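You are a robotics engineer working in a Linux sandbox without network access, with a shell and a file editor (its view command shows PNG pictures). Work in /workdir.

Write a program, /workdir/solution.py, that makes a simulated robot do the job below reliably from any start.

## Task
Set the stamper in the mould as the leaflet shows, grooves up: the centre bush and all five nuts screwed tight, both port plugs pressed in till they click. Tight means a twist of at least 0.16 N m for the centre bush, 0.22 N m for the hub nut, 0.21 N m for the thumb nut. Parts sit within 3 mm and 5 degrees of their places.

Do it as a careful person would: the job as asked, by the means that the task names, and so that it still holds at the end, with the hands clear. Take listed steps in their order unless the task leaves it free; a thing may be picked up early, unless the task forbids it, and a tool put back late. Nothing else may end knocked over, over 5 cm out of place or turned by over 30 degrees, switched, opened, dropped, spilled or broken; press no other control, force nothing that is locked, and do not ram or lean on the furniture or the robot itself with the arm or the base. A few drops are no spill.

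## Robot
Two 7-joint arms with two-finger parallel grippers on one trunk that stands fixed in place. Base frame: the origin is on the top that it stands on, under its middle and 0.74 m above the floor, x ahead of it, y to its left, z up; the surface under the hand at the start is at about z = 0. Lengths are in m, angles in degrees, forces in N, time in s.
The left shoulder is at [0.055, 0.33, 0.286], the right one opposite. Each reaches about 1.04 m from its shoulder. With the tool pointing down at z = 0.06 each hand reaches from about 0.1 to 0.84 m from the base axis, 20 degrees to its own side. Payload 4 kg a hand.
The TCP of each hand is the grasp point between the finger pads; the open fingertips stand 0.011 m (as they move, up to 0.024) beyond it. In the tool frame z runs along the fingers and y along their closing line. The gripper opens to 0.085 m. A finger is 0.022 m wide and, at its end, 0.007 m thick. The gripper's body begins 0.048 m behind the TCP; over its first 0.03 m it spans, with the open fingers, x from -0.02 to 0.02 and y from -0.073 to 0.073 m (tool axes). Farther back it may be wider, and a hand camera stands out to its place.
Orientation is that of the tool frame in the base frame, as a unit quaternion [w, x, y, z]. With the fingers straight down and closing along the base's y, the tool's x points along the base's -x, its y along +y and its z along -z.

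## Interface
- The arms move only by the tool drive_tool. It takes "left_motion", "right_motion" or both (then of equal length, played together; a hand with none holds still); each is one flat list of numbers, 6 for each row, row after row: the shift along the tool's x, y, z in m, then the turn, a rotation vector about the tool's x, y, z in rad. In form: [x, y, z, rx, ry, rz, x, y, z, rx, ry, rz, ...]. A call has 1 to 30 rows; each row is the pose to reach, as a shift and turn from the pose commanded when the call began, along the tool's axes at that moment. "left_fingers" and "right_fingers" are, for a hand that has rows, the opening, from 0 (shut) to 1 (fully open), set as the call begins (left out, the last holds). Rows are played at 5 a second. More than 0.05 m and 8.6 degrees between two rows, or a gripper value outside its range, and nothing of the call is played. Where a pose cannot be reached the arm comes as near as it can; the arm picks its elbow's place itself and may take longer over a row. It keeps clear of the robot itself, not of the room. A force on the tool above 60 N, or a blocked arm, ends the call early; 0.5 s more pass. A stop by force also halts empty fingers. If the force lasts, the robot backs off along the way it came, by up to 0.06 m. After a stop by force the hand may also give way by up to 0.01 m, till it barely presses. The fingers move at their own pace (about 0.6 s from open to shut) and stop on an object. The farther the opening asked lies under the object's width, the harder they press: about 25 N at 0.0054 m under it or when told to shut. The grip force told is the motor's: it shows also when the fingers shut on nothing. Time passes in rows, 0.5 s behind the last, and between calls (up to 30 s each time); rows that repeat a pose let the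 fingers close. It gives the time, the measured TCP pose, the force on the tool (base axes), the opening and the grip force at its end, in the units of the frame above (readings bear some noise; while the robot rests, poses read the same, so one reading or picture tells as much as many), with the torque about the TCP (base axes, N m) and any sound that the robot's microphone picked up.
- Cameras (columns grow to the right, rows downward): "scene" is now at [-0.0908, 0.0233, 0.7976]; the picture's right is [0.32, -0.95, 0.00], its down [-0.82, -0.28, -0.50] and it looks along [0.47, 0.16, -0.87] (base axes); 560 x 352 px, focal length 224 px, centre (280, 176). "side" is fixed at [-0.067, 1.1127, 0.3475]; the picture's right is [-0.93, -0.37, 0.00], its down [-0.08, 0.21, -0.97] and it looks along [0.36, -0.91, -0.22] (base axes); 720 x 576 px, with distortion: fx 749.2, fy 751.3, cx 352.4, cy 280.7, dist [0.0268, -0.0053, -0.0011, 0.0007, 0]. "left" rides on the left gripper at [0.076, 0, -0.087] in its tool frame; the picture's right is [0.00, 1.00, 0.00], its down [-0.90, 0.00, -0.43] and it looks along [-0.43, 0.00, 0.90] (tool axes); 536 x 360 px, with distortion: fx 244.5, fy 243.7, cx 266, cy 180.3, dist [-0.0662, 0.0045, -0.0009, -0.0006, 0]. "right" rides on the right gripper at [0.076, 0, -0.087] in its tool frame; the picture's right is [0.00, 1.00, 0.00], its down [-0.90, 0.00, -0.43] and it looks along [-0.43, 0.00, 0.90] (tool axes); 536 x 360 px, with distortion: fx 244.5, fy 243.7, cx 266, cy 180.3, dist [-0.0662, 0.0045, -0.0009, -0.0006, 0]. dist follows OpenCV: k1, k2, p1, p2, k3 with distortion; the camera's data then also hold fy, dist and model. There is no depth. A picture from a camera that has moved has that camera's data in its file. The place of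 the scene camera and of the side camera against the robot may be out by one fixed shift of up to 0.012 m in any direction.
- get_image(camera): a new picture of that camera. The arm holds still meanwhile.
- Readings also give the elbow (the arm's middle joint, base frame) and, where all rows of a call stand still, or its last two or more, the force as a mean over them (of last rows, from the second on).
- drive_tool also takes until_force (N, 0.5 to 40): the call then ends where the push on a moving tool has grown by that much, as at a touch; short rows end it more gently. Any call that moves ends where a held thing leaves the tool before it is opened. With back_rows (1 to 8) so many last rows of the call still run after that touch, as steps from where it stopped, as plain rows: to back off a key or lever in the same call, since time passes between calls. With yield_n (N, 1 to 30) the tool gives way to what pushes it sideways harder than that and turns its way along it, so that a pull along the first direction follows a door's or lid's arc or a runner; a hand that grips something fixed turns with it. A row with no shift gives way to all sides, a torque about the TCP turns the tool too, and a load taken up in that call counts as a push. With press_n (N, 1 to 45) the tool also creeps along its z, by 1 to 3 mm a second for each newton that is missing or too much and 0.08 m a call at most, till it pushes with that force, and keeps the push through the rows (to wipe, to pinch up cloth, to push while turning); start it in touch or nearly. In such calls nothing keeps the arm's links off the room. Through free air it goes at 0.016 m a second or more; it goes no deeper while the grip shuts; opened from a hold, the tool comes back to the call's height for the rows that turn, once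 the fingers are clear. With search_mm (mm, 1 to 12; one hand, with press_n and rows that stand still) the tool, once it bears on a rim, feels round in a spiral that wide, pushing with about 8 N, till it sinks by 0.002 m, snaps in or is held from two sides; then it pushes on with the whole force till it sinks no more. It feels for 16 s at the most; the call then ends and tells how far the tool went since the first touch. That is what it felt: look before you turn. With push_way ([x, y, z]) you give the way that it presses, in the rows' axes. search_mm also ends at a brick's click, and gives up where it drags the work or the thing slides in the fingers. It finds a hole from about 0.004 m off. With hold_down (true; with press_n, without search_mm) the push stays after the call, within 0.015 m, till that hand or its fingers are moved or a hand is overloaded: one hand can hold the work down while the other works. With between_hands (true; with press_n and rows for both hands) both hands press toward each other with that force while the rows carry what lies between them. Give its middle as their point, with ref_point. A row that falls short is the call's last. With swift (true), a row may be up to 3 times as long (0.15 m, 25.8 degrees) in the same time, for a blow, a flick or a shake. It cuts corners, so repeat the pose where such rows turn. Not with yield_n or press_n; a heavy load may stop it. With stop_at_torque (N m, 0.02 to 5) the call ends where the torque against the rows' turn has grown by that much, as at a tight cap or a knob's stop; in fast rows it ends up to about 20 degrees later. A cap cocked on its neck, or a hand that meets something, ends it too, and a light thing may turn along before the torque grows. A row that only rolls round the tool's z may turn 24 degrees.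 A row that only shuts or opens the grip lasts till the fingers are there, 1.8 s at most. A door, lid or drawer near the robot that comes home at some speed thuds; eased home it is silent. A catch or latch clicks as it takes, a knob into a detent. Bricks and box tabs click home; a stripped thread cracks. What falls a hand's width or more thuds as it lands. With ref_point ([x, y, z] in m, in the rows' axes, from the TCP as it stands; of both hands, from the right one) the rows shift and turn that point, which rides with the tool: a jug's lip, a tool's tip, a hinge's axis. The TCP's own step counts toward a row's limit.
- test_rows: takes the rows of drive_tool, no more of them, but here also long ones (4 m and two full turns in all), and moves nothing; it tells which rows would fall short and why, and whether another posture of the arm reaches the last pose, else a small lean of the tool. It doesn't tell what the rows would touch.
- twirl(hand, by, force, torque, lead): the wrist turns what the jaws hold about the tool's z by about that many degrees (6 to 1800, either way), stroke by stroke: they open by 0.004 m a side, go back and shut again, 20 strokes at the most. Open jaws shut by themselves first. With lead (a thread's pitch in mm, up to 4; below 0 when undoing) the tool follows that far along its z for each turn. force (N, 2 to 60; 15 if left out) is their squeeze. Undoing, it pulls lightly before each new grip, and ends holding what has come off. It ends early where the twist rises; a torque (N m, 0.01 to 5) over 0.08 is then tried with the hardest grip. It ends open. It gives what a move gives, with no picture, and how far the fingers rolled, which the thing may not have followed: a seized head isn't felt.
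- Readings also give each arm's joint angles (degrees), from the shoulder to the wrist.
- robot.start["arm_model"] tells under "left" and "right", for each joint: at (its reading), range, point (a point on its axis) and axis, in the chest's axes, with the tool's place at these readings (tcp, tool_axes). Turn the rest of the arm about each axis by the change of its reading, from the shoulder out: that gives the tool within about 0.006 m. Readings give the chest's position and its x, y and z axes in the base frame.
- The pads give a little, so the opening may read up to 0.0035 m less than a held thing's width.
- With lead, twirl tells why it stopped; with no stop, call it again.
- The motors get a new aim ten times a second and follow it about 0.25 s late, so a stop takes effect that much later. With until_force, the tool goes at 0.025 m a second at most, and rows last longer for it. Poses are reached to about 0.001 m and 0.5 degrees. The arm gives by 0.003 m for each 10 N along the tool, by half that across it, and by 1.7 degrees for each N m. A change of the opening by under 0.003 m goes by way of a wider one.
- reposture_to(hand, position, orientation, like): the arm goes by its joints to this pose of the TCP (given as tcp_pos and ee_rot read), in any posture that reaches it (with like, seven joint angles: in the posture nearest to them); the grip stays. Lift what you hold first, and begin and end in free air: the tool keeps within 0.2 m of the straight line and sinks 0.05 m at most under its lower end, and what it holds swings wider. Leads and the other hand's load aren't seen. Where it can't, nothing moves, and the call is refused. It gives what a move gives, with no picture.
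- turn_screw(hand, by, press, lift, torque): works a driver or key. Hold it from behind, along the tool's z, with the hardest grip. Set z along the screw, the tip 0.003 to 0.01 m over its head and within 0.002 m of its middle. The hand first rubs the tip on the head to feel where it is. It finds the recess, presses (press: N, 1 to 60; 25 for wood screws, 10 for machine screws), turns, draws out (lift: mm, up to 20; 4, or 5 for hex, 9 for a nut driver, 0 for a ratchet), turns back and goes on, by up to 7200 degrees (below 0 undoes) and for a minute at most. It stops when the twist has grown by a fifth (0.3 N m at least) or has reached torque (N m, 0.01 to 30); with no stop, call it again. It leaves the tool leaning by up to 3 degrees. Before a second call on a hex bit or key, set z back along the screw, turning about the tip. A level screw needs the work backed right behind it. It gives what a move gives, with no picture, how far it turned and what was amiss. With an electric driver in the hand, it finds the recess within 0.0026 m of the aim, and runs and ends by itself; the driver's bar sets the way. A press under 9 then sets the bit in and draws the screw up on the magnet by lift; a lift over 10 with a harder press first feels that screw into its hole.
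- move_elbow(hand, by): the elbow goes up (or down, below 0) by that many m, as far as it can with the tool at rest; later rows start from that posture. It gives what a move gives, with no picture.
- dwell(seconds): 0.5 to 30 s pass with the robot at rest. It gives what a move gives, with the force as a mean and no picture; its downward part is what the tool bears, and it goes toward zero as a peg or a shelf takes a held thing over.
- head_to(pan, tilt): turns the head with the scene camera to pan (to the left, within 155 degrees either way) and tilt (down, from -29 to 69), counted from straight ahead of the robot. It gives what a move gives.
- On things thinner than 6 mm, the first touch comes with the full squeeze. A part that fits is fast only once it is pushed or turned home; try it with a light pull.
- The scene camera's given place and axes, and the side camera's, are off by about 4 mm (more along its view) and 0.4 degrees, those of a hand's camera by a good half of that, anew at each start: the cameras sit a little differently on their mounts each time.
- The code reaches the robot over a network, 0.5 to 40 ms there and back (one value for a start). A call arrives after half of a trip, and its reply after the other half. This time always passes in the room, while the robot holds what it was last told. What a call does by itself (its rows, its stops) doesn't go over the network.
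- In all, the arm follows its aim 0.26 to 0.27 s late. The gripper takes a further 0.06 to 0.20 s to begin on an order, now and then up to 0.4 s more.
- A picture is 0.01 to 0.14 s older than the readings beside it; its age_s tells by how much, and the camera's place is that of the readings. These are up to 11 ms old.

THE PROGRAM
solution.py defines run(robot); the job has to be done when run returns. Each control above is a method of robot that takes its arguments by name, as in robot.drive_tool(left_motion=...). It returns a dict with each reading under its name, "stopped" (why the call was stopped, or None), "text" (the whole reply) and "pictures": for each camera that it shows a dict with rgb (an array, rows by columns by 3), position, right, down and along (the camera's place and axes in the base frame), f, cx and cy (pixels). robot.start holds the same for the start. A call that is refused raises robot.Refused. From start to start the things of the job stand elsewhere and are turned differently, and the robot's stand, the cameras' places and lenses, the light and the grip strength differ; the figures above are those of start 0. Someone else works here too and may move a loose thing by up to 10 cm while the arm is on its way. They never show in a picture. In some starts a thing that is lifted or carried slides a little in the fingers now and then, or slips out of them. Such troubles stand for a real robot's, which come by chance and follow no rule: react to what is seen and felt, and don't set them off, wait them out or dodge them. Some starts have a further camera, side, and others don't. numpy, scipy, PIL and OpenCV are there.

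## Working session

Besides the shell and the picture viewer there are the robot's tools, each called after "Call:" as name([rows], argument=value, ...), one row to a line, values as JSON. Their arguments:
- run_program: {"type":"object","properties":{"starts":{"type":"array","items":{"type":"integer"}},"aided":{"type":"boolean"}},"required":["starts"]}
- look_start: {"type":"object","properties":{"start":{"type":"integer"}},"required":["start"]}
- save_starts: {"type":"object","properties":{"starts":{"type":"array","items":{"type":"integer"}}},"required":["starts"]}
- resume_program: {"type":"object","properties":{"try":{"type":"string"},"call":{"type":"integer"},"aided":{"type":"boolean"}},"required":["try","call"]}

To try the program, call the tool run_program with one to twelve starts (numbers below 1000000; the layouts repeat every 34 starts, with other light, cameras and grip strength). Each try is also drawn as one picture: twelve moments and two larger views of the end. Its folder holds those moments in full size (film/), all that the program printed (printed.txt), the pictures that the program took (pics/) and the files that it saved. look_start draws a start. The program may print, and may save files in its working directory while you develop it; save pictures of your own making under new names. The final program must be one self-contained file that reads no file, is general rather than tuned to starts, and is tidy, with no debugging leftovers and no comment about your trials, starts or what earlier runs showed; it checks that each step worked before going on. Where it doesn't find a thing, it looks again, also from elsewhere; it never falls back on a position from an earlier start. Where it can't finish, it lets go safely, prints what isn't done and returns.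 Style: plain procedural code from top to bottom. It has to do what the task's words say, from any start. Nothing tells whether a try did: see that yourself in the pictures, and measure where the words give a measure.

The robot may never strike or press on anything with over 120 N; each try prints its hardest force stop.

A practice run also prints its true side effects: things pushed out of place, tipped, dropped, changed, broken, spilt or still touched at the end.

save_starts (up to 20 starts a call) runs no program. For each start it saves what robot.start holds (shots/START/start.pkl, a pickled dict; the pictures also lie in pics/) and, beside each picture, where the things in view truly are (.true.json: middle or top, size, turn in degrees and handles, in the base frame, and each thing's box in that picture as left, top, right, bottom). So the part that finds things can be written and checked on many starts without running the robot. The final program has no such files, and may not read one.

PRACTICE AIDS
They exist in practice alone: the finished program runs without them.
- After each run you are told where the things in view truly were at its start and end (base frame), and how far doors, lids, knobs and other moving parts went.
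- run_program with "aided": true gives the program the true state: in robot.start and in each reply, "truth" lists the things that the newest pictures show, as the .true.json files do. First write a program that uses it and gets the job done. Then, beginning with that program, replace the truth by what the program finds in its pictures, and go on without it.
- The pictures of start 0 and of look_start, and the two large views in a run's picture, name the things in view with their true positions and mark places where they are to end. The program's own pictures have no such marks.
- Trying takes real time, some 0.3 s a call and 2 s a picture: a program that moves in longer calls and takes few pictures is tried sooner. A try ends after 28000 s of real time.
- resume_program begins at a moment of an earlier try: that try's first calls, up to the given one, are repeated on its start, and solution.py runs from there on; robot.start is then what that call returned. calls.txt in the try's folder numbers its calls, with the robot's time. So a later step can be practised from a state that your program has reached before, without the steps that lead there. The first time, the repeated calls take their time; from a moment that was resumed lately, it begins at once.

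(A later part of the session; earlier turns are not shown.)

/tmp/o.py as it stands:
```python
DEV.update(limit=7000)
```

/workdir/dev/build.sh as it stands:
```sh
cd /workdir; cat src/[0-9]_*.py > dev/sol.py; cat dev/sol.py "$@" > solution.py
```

Call:
run_program(starts=[107,108,116,117,118,119,120,121,122,123], aided=true)

```text
start 107: the program ran to its end; ended at 1700 s after 536 calls; force stops 0; side effects: none; picture: runs/029_start107/film.png
truly, at the start (base frame, m): guide pillar middle [0.28, 0.5, 0.053], turned 82.0 degrees; guide pillar middle [0.272, 0.44, 0.053], turned 82.0 degrees; nickel stamper middle [0.471, 0.432, 0.051], turned 93.0 degrees; centre pin middle [0.264, 0.381, 0.042], turned 82.0 degrees; clamp ring middle [0.448, -0.21, 0.031], turned -87.0 degrees; spacer sleeve middle [0.224, 0.457, 0.042], turned 82.0 degrees; spacer sleeve middle [0.217, 0.408, 0.042], turned 82.0 degrees; spacer sleeve middle [0.21, 0.358, 0.042], turned 82.0 degrees; spacer sleeve middle [0.203, 0.308, 0.042], turned 82.0 degrees; centre bush middle [0.256, 0.311, 0.053], turned 82.0 degrees; hub nut middle [0.241, -0.361, 0.033], turned 58.0 degrees; thumb nut middle [0.232, -0.151, 0.034], turned 93.0 degrees; thumb nut middle [0.235, -0.201, 0.034], turned 93.0 degrees; thumb nut middle [0.237, -0.251, 0.034], turned 93.0 degrees; thumb nut middle [0.24, -0.3, 0.034], turned 93.0 degrees; red port plug middle [0.189, -0.154, 0.017], turned -129.0 degrees
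truly, at the end (base frame, m): guide pillar middle [0.445, 0.215, 0.055], turned 12.0 degrees; guide pillar middle [0.444, -0.055, 0.055], turned 12.0 degrees; nickel stamper middle [0.359, 0.08, 0.065], turned 43.0 degrees; centre pin middle [0.359, 0.08, 0.066], turned 38.0 degrees; clamp ring middle [0.359, 0.08, 0.065], turned -90.0 degrees; spacer sleeve middle [0.276, 0.163, 0.044], turned 17.0 degrees; spacer sleeve middle [0.442, -0.002, 0.044], turned -28.0 degrees; spacer sleeve middle [0.278, -0.002, 0.044], turned 97.0 degrees; spacer sleeve middle [0.441, 0.162, 0.044], turned 90.0 degrees; centre bush middle [0.359, 0.08, 0.055], turned 54.0 degrees; hub nut middle [0.359, 0.08, 0.078], turned 70.0 degrees; thumb nut middle [0.441, 0.162, 0.079], turned 131.0 degrees; thumb nut middle [0.277, -0.002, 0.079], turned 87.0 degrees; thumb nut middle [0.441, -0.002, 0.079], turned 139.0 degrees; thumb nut middle [0.277, 0.162, 0.079], turned 95.0 degrees; red port plug middle [0.314, 0.215, 0.031], turned -39.0 degrees
The stamper is set.

start 108: the program ran to its end; ended at 1795 s after 600 calls; force stops 0; side effects: none; picture: runs/029_start108/film.png
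truly, at the start (base frame, m): guide pillar middle [0.245, 0.617, 0.053], turned 76.0 degrees; guide pillar middle [0.231, 0.558, 0.053], turned 76.0 degrees; nickel stamper middle [0.446, 0.587, 0.051], turned 100.0 degrees; centre pin middle [0.217, 0.5, 0.042], turned 76.0 degrees; clamp ring middle [0.406, -0.068, 0.031], turned -94.0 degrees; spacer sleeve middle [0.185, 0.58, 0.042], turned 76.0 degrees; spacer sleeve middle [0.173, 0.531, 0.042], turned 76.0 degrees; spacer sleeve middle [0.162, 0.483, 0.042], turned 76.0 degrees; spacer sleeve middle [0.15, 0.434, 0.042], turned 76.0 degrees; centre bush middle [0.203, 0.432, 0.053], turned 76.0 degrees; hub nut middle [0.179, -0.021, 0.033], turned 99.0 degrees; thumb nut middle [0.12, 0.021, 0.034], turned 99.0 degrees; thumb nut middle [0.127, -0.029, 0.034], turned 99.0 degrees; thumb nut middle [0.135, -0.078, 0.034], turned 99.0 degrees; thumb nut middle [0.142, -0.128, 0.034], turned 99.0 degrees; red port plug middle [0.141, -0.254, 0.017], turned 139.0 degrees
truly, at the end (base frame, m): guide pillar middle [0.444, 0.365, 0.055], turned 47.0 degrees; guide pillar middle [0.444, 0.095, 0.055], turned -14.0 degrees; nickel stamper middle [0.358, 0.23, 0.065], turned 50.0 degrees; centre pin middle [0.359, 0.23, 0.066], turned 22.0 degrees; clamp ring middle [0.359, 0.23, 0.065], turned -90.0 degrees; spacer sleeve middle [0.276, 0.312, 0.044], turned 46.0 degrees; spacer sleeve middle [0.44, 0.148, 0.044], turned -16.0 degrees; spacer sleeve middle [0.277, 0.148, 0.044], turned 87.0 degrees; spacer sleeve middle [0.441, 0.312, 0.044], turned -63.0 degrees; centre bush middle [0.359, 0.23, 0.055], turned 25.0 degrees; hub nut middle [0.359, 0.23, 0.078], turned 62.0 degrees; thumb nut middle [0.441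, 0.312, 0.079], turned 125.0 degrees; thumb nut middle [0.277, 0.148, 0.079], turned 121.0 degrees; thumb nut middle [0.441, 0.148, 0.079], turned 72.0 degrees; thumb nut middle [0.277, 0.312, 0.079], turned 144.0 degrees; red port plug middle [0.314, 0.365, 0.031], turned -100.0 degrees
The stamper is set.

start 116: the program ran to its end; ended at 1754 s after 556 calls; force stops 0; side effects: none; picture: runs/029_start116/film.png
truly, at the start (base frame, m): guide pillar middle [0.166, 0.217, 0.053], turned 95.0 degrees; guide pillar middle [0.171, 0.157, 0.053], turned 95.0 degrees; nickel stamper middle [0.404, 0.212, 0.051], turned 115.0 degrees; centre pin middle [0.176, 0.097, 0.042], turned 95.0 degrees; clamp ring middle [0.439, -0.449, 0.031], turned -86.0 degrees; spacer sleeve middle [0.12, 0.163, 0.042], turned 95.0 degrees; spacer sleeve middle [0.124, 0.113, 0.042], turned 95.0 degrees; spacer sleeve middle [0.129, 0.063, 0.042], turned 95.0 degrees; spacer sleeve middle [0.133, 0.013, 0.042], turned 95.0 degrees; centre bush middle [0.184, 0.055, 0.053], turned -62.0 degrees; hub nut middle [0.274, -0.399, 0.033], turned 90.0 degrees; thumb nut middle [0.222, -0.349, 0.034], turned 90.0 degrees; thumb nut middle [0.222, -0.399, 0.034], turned 90.0 degrees; thumb nut middle [0.222, -0.449, 0.034], turned 90.0 degrees; thumb nut middle [0.222, -0.499, 0.034], turned 90.0 degrees; red port plug middle [0.393, -0.294, 0.017], turned -16.0 degrees
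truly, at the end (base frame, m): guide pillar middle [0.445, 0.015, 0.055], turned 65.0 degrees; guide pillar middle [0.445, -0.255, 0.055], turned 55.0 degrees; nickel stamper middle [0.36, -0.12, 0.065], turned 75.0 degrees; centre pin middle [0.359, -0.12, 0.066], turned 95.0 degrees; clamp ring middle [0.359, -0.119, 0.065], turned -90.0 degrees; spacer sleeve middle [0.442, -0.202, 0.044], turned 107.0 degrees; spacer sleeve middle [0.277, -0.202, 0.044], turned 86.0 degrees; spacer sleeve middle [0.441, -0.037, 0.044], turned 125.0 degrees; centre bush middle [0.359, -0.12, 0.055], turned -56.0 degrees; hub nut middle [0.359, -0.12, 0.078], turned 70.0 degrees; thumb nut middle [0.441, -0.038, 0.079], turned 110.0 degrees; thumb nut middle [0.277, -0.202, 0.079], turned 132.0 degrees; thumb nut middle [0.441, -0.202, 0.079], turned 92.0 degrees; thumb nut middle [0.277, -0.038, 0.079], turned 165.0 degrees; red port plug middle [0.314, 0.015, 0.031], turned -6.0 degrees; blue port plug middle [0.314, -0.255, 0.031], turned 51.0 degrees
The stamper is set.

start 117: the program ran to its end; ended at 1771 s after 584 calls; force stops 0; side effects: none; picture: runs/029_start117/film.png
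truly, at the start (base frame, m): guide pillar middle [0.29, 0.224, 0.053], turned 63.0 degrees; guide pillar middle [0.263, 0.171, 0.053], turned 63.0 degrees; nickel stamper middle [0.482, 0.172, 0.051], turned 86.0 degrees; centre pin middle [0.236, 0.117, 0.042], turned 63.0 degrees; clamp ring middle [0.49, -0.51, 0.031], turned -87.0 degrees; spacer sleeve middle [0.222, 0.202, 0.042], turned 63.0 degrees; spacer sleeve middle [0.2, 0.157, 0.042], turned 63.0 degrees; spacer sleeve middle [0.178, 0.113, 0.042], turned 63.0 degrees; spacer sleeve middle [0.155, 0.068, 0.042], turned 63.0 degrees; centre bush middle [0.25, 0.251, 0.053], turned 128.0 degrees; hub nut middle [0.287, -0.476, 0.033], turned -92.0 degrees; thumb nut middle [0.238, -0.402, 0.034], turned 85.0 degrees; thumb nut middle [0.233, -0.452, 0.034], turned 85.0 degrees; thumb nut middle [0.229, -0.502, 0.034], turned 85.0 degrees; thumb nut middle [0.224, -0.552, 0.034], turned 85.0 degrees; red port plug middle [0.355, -0.369, 0.011], turned -176.0 degrees
truly, at the end (base frame, m): guide pillar middle [0.444, -0.035, 0.055], turned 30.0 degrees; guide pillar middle [0.444, -0.305, 0.055], turned -37.0 degrees; nickel stamper middle [0.359, -0.17, 0.065], turned 45.0 degrees; centre pin middle [0.359, -0.17, 0.066], turned 46.0 degrees; clamp ring middle [0.359, -0.169, 0.065], turned 0.0 degrees; spacer sleeve middle [0.277, -0.088, 0.044], turned 20.0 degrees; spacer sleeve middle [0.441, -0.252, 0.044], turned -37.0 degrees; spacer sleeve middle [0.277, -0.252, 0.044], turned 73.0 degrees; spacer sleeve middle [0.442, -0.088, 0.044], turned 73.0 degrees; centre bush middle [0.359, -0.17, 0.055], turned 91.0 degrees; hub nut middle [0.359, -0.17, 0.078], turned -81.0 degrees; thumb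 nut middle [0.441, -0.088, 0.079], turned 80.0 degrees; thumb nut middle [0.277, -0.252, 0.079], turned 72.0 degrees; thumb nut middle [0.441, -0.252, 0.079], turned -164.0 degrees; thumb nut middle [0.277, -0.088, 0.079], turned 173.0 degrees; red port plug middle [0.314, -0.035, 0.031], turned 89.0 degrees
The stamper is set.

start 118: the program ran to its end; ended at 1736 s after 573 calls; force stops 0; side effects: none; picture: runs/029_start118/film.png
truly, at the start (base frame, m): guide pillar middle [0.253, 0.223, 0.053], turned 71.0 degrees; guide pillar middle [0.233, 0.166, 0.053], turned 71.0 degrees; nickel stamper middle [0.451, 0.074, 0.051], turned 86.0 degrees; centre pin middle [0.214, 0.11, 0.042], turned 71.0 degrees; clamp ring middle [0.472, -0.516, 0.031], turned -82.0 degrees; spacer sleeve middle [0.189, 0.192, 0.042], turned 71.0 degrees; spacer sleeve middle [0.173, 0.145, 0.042], turned 71.0 degrees; spacer sleeve middle [0.157, 0.097, 0.042], turned 71.0 degrees; spacer sleeve middle [0.141, 0.05, 0.042], turned 71.0 degrees; centre bush middle [0.177, 0.028, 0.053], turned -23.0 degrees; hub nut middle [0.234, -0.643, 0.033], turned -85.0 degrees; thumb nut middle [0.235, -0.438, 0.034], turned 88.0 degrees; thumb nut middle [0.233, -0.488, 0.034], turned 88.0 degrees; thumb nut middle [0.232, -0.538, 0.034], turned 88.0 degrees; thumb nut middle [0.23, -0.588, 0.034], turned 88.0 degrees; red port plug middle [0.351, -0.636, 0.011], turned -88.0 degrees
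truly, at the end (base frame, m): guide pillar middle [0.444, -0.035, 0.055], turned 41.0 degrees; guide pillar middle [0.445, -0.305, 0.055], turned 44.0 degrees; nickel stamper middle [0.359, -0.17, 0.065], turned 66.0 degrees; centre pin middle [0.359, -0.17, 0.066], turned 26.0 degrees; clamp ring middle [0.359, -0.17, 0.065], turned 0.0 degrees; spacer sleeve middle [0.277, -0.087, 0.044], turned 39.0 degrees; spacer sleeve middle [0.442, -0.252, 0.044], turned -29.0 degrees; spacer sleeve middle [0.277, -0.252, 0.044], turned 21.0 degrees; spacer sleeve middle [0.441, -0.089, 0.044], turned 51.0 degrees; centre bush middle [0.359, -0.17, 0.055], turned -4.0 degrees; hub nut middle [0.359, -0.17, 0.078], turned -26.0 degrees; thumb nut middle [0.441, -0.088, 0.079], turned 132.0 degrees; thumb nut middle [0.277, -0.252, 0.079], turned 143.0 degrees; thumb nut middle [0.441, -0.252, 0.079], turned 132.0 degrees; thumb nut middle [0.277, -0.088, 0.079], turned 173.0 degrees; red port plug middle [0.314, -0.035, 0.031], turned -156.0 degrees
The stamper is set.

start 119: the program ran to its end; ended at 1835 s after 606 calls; force stops 0; side effects: none; picture: runs/029_start119/film.png
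truly, at the start (base frame, m): guide pillar middle [0.253, 0.341, 0.053], turned 76.0 degrees; guide pillar middle [0.238, 0.283, 0.053], turned 76.0 degrees; nickel stamper middle [0.42, 0.231, 0.051], turned 83.0 degrees; centre pin middle [0.223, 0.224, 0.042], turned 76.0 degrees; clamp ring middle [0.412, -0.437, 0.031], turned -104.0 degrees; spacer sleeve middle [0.192, 0.305, 0.042], turned 76.0 degrees; spacer sleeve middle [0.18, 0.256, 0.042], turned 76.0 degrees; spacer sleeve middle [0.168, 0.208, 0.042], turned 76.0 degrees; spacer sleeve middle [0.155, 0.159, 0.042], turned 76.0 degrees; centre bush middle [0.208, 0.156, 0.053], turned 76.0 degrees; hub nut middle [0.233, -0.374, 0.033], turned 82.0 degrees; thumb nut middle [0.189, -0.318, 0.034], turned 82.0 degrees; thumb nut middle [0.182, -0.367, 0.034], turned 82.0 degrees; thumb nut middle [0.175, -0.417, 0.034], turned 82.0 degrees; thumb nut middle [0.168, -0.466, 0.034], turned 82.0 degrees; red port plug middle [0.196, -0.16, 0.017], turned 7.0 degrees
truly, at the end (base frame, m): guide pillar middle [0.445, 0.065, 0.055], turned 42.0 degrees; guide pillar middle [0.445, -0.205, 0.055], turned 42.0 degrees; nickel stamper middle [0.358, -0.07, 0.065], turned 64.0 degrees; centre pin middle [0.359, -0.07, 0.066], turned 55.0 degrees; clamp ring middle [0.359, -0.071, 0.065], turned -90.0 degrees; spacer sleeve middle [0.278, 0.012, 0.044], turned 45.0 degrees; spacer sleeve middle [0.442, -0.152, 0.044], turned 47.0 degrees; spacer sleeve middle [0.277, -0.152, 0.044], turned -4.0 degrees; spacer sleeve middle [0.441, 0.011, 0.044], turned 16.0 degrees; centre bush middle [0.359, -0.07, 0.055], turned 89.0 degrees; hub nut middle [0.359, -0.07, 0.078], turned 75.0 degrees; thumb nut middle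 [0.441, 0.012, 0.079], turned 71.0 degrees; thumb nut middle [0.277, -0.152, 0.079], turned 53.0 degrees; thumb nut middle [0.441, -0.152, 0.079], turned 84.0 degrees; thumb nut middle [0.277, 0.012, 0.079], turned 35.0 degrees; red port plug middle [0.314, 0.065, 0.031], turned 37.0 degrees
The stamper is set.

start 120: the program ran to its end; ended at 1705 s after 556 calls; force stops 0; side effects: none; picture: runs/029_start120/film.png
truly, at the start (base frame, m): guide pillar middle [0.231, 0.468, 0.053], turned 88.0 degrees; guide pillar middle [0.229, 0.408, 0.053], turned 88.0 degrees; nickel stamper middle [0.474, 0.369, 0.051], turned 95.0 degrees; centre pin middle [0.228, 0.348, 0.042], turned 88.0 degrees; clamp ring middle [0.485, -0.313, 0.031], turned -95.0 degrees; spacer sleeve middle [0.18, 0.42, 0.042], turned 88.0 degrees; spacer sleeve middle [0.178, 0.37, 0.042], turned 88.0 degrees; spacer sleeve middle [0.177, 0.32, 0.042], turned 88.0 degrees; spacer sleeve middle [0.175, 0.27, 0.042], turned 88.0 degrees; centre bush middle [0.22, 0.299, 0.053], turned 101.0 degrees; hub nut middle [0.29, -0.21, 0.033], turned 90.0 degrees; thumb nut middle [0.229, -0.19, 0.034], turned 90.0 degrees; thumb nut middle [0.229, -0.24, 0.034], turned 90.0 degrees; thumb nut middle [0.229, -0.29, 0.034], turned 90.0 degrees; thumb nut middle [0.229, -0.34, 0.034], turned 90.0 degrees; red port plug middle [0.215, -0.132, 0.017], turned 53.0 degrees
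truly, at the end (base frame, m): guide pillar middle [0.444, 0.165, 0.055], turned 8.0 degrees; guide pillar middle [0.445, -0.105, 0.055], turned 29.0 degrees; nickel stamper middle [0.359, 0.03, 0.065], turned 45.0 degrees; centre pin middle [0.359, 0.03, 0.066], turned 70.0 degrees; clamp ring middle [0.36, 0.03, 0.065], turned -90.0 degrees; spacer sleeve middle [0.277, 0.112, 0.044], turned 68.0 degrees; spacer sleeve middle [0.441, -0.051, 0.044], turned 48.0 degrees; spacer sleeve middle [0.277, -0.052, 0.044], turned 118.0 degrees; spacer sleeve middle [0.441, 0.112, 0.044], turned 141.0 degrees; centre bush middle [0.359, 0.03, 0.055], turned 71.0 degrees; hub nut middle [0.359, 0.03, 0.078], turned 76.0 degrees; thumb nut middle [0.441, 0.112, 0.079], turned 73.0 degrees; thumb nut middle [0.277, -0.052, 0.079], turned 83.0 degrees; thumb nut middle [0.441, -0.052, 0.079], turned 114.0 degrees; thumb nut middle [0.277, 0.112, 0.079], turned 91.0 degrees; red port plug middle [0.314, 0.165, 0.031], turned 92.0 degrees
The stamper is set.

start 121: the program ran to its end; ended at 1861 s after 645 calls; force stops 0; side effects: none; picture: runs/029_start121/film.png
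truly, at the start (base frame, m): guide pillar middle [0.22, 0.416, 0.053], turned 91.0 degrees; guide pillar middle [0.221, 0.356, 0.053], turned 91.0 degrees; nickel stamper middle [0.414, 0.301, 0.051], turned 111.0 degrees; centre pin middle [0.222, 0.296, 0.042], turned 91.0 degrees; clamp ring middle [0.444, -0.29, 0.031], turned -84.0 degrees; spacer sleeve middle [0.171, 0.365, 0.042], turned 91.0 degrees; spacer sleeve middle [0.172, 0.315, 0.042], turned 91.0 degrees; spacer sleeve middle [0.173, 0.265, 0.042], turned 91.0 degrees; spacer sleeve middle [0.174, 0.215, 0.042], turned 91.0 degrees; centre bush middle [0.226, 0.226, 0.053], turned 91.0 degrees; hub nut middle [0.272, -0.27, 0.033], turned -157.0 degrees; thumb nut middle [0.218, -0.266, 0.034], turned 85.0 degrees; thumb nut middle [0.214, -0.316, 0.034], turned 85.0 degrees; thumb nut middle [0.21, -0.366, 0.034], turned 85.0 degrees; thumb nut middle [0.206, -0.415, 0.034], turned 85.0 degrees; red port plug middle [0.132, -0.099, 0.017], turned 99.0 degrees
truly, at the end (base frame, m): guide pillar middle [0.444, 0.115, 0.055], turned 12.0 degrees; guide pillar middle [0.444, -0.155, 0.055], turned 42.0 degrees; nickel stamper middle [0.359, -0.02, 0.065], turned 69.0 degrees; centre pin middle [0.359, -0.02, 0.066], turned 72.0 degrees; clamp ring middle [0.359, -0.02, 0.065], turned 0.0 degrees; spacer sleeve middle [0.277, 0.062, 0.044], turned 52.0 degrees; spacer sleeve middle [0.442, -0.102, 0.044], turned 41.0 degrees; spacer sleeve middle [0.277, -0.101, 0.044], turned 152.0 degrees; spacer sleeve middle [0.441, 0.062, 0.044], turned 62.0 degrees; centre bush middle [0.359, -0.02, 0.055], turned 82.0 degrees; hub nut middle [0.359, -0.02, 0.078], turned -148.0 degrees; thumb nut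 middle [0.441, 0.062, 0.079], turned 99.0 degrees; thumb nut middle [0.277, -0.102, 0.079], turned 69.0 degrees; thumb nut middle [0.441, -0.102, 0.079], turned 87.0 degrees; thumb nut middle [0.277, 0.062, 0.079], turned 60.0 degrees; red port plug middle [0.314, 0.115, 0.031], turned 179.0 degrees
The stamper is set.

start 122: the program ran to its end; ended at 1936 s after 670 calls; force stops 0; side effects: none; picture: runs/029_start122/film.png
truly, at the start (base frame, m): guide pillar middle [0.244, 0.678, 0.053], turned 105.0 degrees; guide pillar middle [0.259, 0.62, 0.053], turned 105.0 degrees; nickel stamper middle [0.456, 0.525, 0.051], turned 91.0 degrees; centre pin middle [0.274, 0.562, 0.042], turned 105.0 degrees; clamp ring middle [0.377, -0.061, 0.031], turned -101.0 degrees; spacer sleeve middle [0.208, 0.617, 0.042], turned 105.0 degrees; spacer sleeve middle [0.221, 0.569, 0.042], turned 105.0 degrees; spacer sleeve middle [0.234, 0.52, 0.042], turned 105.0 degrees; spacer sleeve middle [0.246, 0.472, 0.042], turned 105.0 degrees; centre bush middle [0.28, 0.506, 0.053], turned -151.0 degrees; hub nut middle [0.172, -0.037, 0.033], turned 95.0 degrees; thumb nut middle [0.116, 0.009, 0.034], turned 95.0 degrees; thumb nut middle [0.12, -0.041, 0.034], turned 95.0 degrees; thumb nut middle [0.124, -0.091, 0.034], turned 95.0 degrees; thumb nut middle [0.128, -0.141, 0.034], turned 95.0 degrees; red port plug middle [0.106, -0.228, 0.028], turned -173.0 degrees
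truly, at the end (base frame, m): guide pillar middle [0.444, 0.365, 0.055], turned 65.0 degrees; guide pillar middle [0.444, 0.095, 0.055], turned 10.0 degrees; nickel stamper middle [0.359, 0.23, 0.065], turned 50.0 degrees; centre pin middle [0.359, 0.23, 0.066], turned 35.0 degrees; clamp ring middle [0.359, 0.23, 0.065], turned -90.0 degrees; spacer sleeve middle [0.277, 0.313, 0.044], turned 42.0 degrees; spacer sleeve middle [0.441, 0.148, 0.044], turned 21.0 degrees; spacer sleeve middle [0.277, 0.148, 0.044], turned 51.0 degrees; spacer sleeve middle [0.441, 0.312, 0.044], turned 106.0 degrees; centre bush middle [0.359, 0.23, 0.055], turned 163.0 degrees; hub nut middle [0.359, 0.23, 0.078], turned 103.0 degrees; thumb nut middle [0.441, 0.312, 0.079], turned 150.0 degrees; thumb nut middle [0.277, 0.148, 0.079], turned -63.0 degrees; thumb nut middle [0.441, 0.148, 0.079], turned 109.0 degrees; thumb nut middle [0.277, 0.312, 0.079], turned 139.0 degrees; red port plug middle [0.314, 0.365, 0.031], turned -180.0 degrees
The stamper is set.

start 123: the program ran to its end; ended at 1990 s after 732 calls; force stops 0; side effects: none; picture: runs/029_start123/film.png
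truly, at the start (base frame, m): guide pillar middle [0.172, 0.238, 0.053], turned 104.0 degrees; guide pillar middle [0.186, 0.18, 0.053], turned 104.0 degrees; nickel stamper middle [0.447, 0.191, 0.051], turned 110.0 degrees; centre pin middle [0.201, 0.122, 0.042], turned 104.0 degrees; clamp ring middle [0.455, -0.528, 0.031], turned -94.0 degrees; spacer sleeve middle [0.135, 0.178, 0.042], turned 104.0 degrees; spacer sleeve middle [0.147, 0.129, 0.042], turned 104.0 degrees; spacer sleeve middle [0.159, 0.081, 0.042], turned 104.0 degrees; spacer sleeve middle [0.171, 0.032, 0.042], turned 104.0 degrees; centre bush middle [0.219, 0.054, 0.053], turned 104.0 degrees; hub nut middle [0.281, -0.44, 0.033], turned 90.0 degrees; thumb nut middle [0.229, -0.39, 0.034], turned 90.0 degrees; thumb nut middle [0.229, -0.44, 0.034], turned 90.0 degrees; thumb nut middle [0.229, -0.49, 0.034], turned 90.0 degrees; thumb nut middle [0.229, -0.54, 0.034], turned 90.0 degrees; red port plug middle [0.181, -0.393, 0.017], turned -127.0 degrees
truly, at the end (base frame, m): guide pillar middle [0.444, -0.035, 0.055], turned 64.0 degrees; guide pillar middle [0.444, -0.305, 0.055], turned -150.0 degrees; nickel stamper middle [0.359, -0.17, 0.065], turned 74.0 degrees; centre pin middle [0.359, -0.17, 0.066], turned 95.0 degrees; clamp ring middle [0.36, -0.17, 0.065], turned 0.0 degrees; spacer sleeve middle [0.277, -0.088, 0.044], turned 83.0 degrees; spacer sleeve middle [0.442, -0.251, 0.044], turned 82.0 degrees; spacer sleeve middle [0.277, -0.251, 0.044], turned 113.0 degrees; spacer sleeve middle [0.442, -0.087, 0.044], turned 134.0 degrees; centre bush middle [0.359, -0.17, 0.055], turned 108.0 degrees; hub nut middle [0.359, -0.17, 0.078], turned 77.0 degrees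; thumb nut middle [0.441, -0.088, 0.079], turned 56.0 degrees; thumb nut middle [0.277, -0.252, 0.079], turned 112.0 degrees; thumb nut middle [0.441, -0.252, 0.079], turned 116.0 degrees; thumb nut middle [0.277, -0.088, 0.079], turned 157.0 degrees; red port plug middle [0.314, -0.035, 0.031], turned -67.0 degrees
The stamper is set.
```

```bash
cd /workdir; dev/F 029 1; for r in runs/029_*; do echo $(basename $r) $(grep -c "FAILED" $r/log.txt) $(grep "press_home" $r/log.txt | tail -1) $(grep -o "heard: [a-z, ]*" $r/log.txt | sort | uniq -c | tr '\n' ' '); done; grep -h " ! #" runs/029_*/log.txt | sed -E 's/^ *[0-9]+ +[0-9]+ +! #[0-9]+ //; s/[-0-9.]+/N/g; s/left|right/H/g' | cut -c1-150 | sort | uniq -c | sort -rn | head -20
```

```text
107 blue plug (-45, -135)
1638: [#508 0.98 181,-229,17 t1] l1>z18 p.94 m.68 held m.63 put g.77 pressT

108 red plug (-45, 135)
1603: [#501 1.00 141,-255,17 t179/180 e1] l-46>z11 p.91 m.69 held m.74 put
1656: [#528 0.86 418,-210,11 t90/90 e1] l40>z18 p.89 m.87 held m.88 put g.79 pressT
108 blue plug (-45, -135)
1725: [#570 1.00 307,-275,17 t1] l-1>z18 p.95 m.74 held m.44 sank put g.73 pressT

116 blue plug (-45, -135)
1700: [#529 0.99 151,-476,17 t1] r-24>z18 p.92 m.71 held m.73 sank put g.81 pressT

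117 blue plug (-45, -135)
1719: [#559 0.95 157,-322,17 t1] r-33>z18 p.87 m.72 held m.76 put g.82 pressT

118 blue plug (-45, -135)
1685: [#548 0.97 145,-510,17 t0] r-16>z18 p.94 m.73 held m.60 put g.76 pressT

119 blue plug (-45, -135)
1708: [#552 0.91 177,-597,11 t89] r-14>z11 p.83 m.59 held m.69 put
1769: [#575 0.86 478,-293,11 t90] r35>z18 p.81 m.79 held m.79 sank put g.73 pressT

120 blue plug (-45, -135)
1652: [#531 0.97 180,-359,17 t1] l-7>z18 p.91 m.70 held m.62 put g.80 pressT

121 blue plug (-45, -135)
1622: [#523 0.77 142,-282,17 t1] l-17>z18 p-0.00 MISS
1648: no(-) scan [#581 0.90 150,-208,11 t91] r-24>z11 p.93 m.78 held m.85 put
1784: [#610 0.88 357,-440,12 t89] l49>z18 p.78 m.75 held m.80 put g.79 pressT

122 thumb nut (-82, -82) l-0>z79 p1.01 m.93 held SLIP noput
871: scan [#357 0.86 222,-66,14 t90/90 e1] l20>z14 p.73 m.78 held m.77 put
922: [#380 0.84 279,-170,14 t91/90 e1] l31>z79 p.79 m.87 held m.90 put g.92 screwT pressT
122 red plug (-45, 135)
1715: [#562 0.88 99,-246,12 t91/90 e1] r-34>z11 p.94 m.71 held m.84 put
1790: [#596 0.87 420,-322,11 t91/90 e1] l41>z18 p.86 m.88 held m.86 sank put g.86 pressT
122 blue plug (-45, -135)
1873: [#642 1.02 337,-218,17 t0] l-0>z18 p.99 m.71 held m.45 put g.66 pressT

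123 blue plug (-45, -135)
1937: [#704 0.95 148,-518,17 t1] r-15>z18 p.89 m.67 held m.50 put g.75 pressT

7 drops
029_start107 0 1694 1809 press_home -> True clicks 2 2 heard: snap
029_start108 0 1789 1831 press_home -> True clicks 2 1 heard: snap 1 heard: snap
029_start116 0 1749 1842 press_home -> True clicks 2 2 heard: snap
029_start117 0 1766 1911 press_home -> True clicks 2 2 heard: snap
029_start118 0 1731 1781 press_home -> True clicks 2 2 heard: snap
029_start119 0 1829 1907 press_home -> True clicks 2 2 heard: snap
029_start120 0 1699 1820 press_home -> True clicks 2 2 heard: snap
029_start121 0 1854 1925 press_home -> True clicks 2 2 heard: snap
029_start122 0 1930 1971 press_home -> True clicks 2 1 heard: snap 1 heard: snap
029_start123 0 1986 2039 press_home -> True clicks 2 2 heard: snap
    224 stopped in row N (H hand): TOUCH
    100 fingers rolled: N | strokes: N
     60 fingers rolled: N | strokes: N | stopped: TORQUE
     18 heard: snap
     16 the H went: [N, N, N] | stopped in row N (H hand): SANK =M
      7 stopped in row N (H hand): the held thing H the tool =M
      3 the H went: [N, N, N]
      2 the H went: [N, N, N] | heard: snap | stopped in row N (H hand): SANK =M
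      1 H OOR: row N (row N: joint N at its end (N is at the shoulder); short by N m and N degrees)
```

```bash
cd /workdir; sh dev/build.sh; cp solution.py keep/solution_029.py; cp -r src keep/src_029; echo "DEV.update(limit=6500,quick=2,drag=.1,drop={k:.9 if 'plug' in k or k in RODS+('bush','hub nut') else .6 for k in PARTS})" > /tmp/o.py; sh dev/build.sh dev/h_base.py dev/x2.py /tmp/o.py
```

```text
(no output)
```

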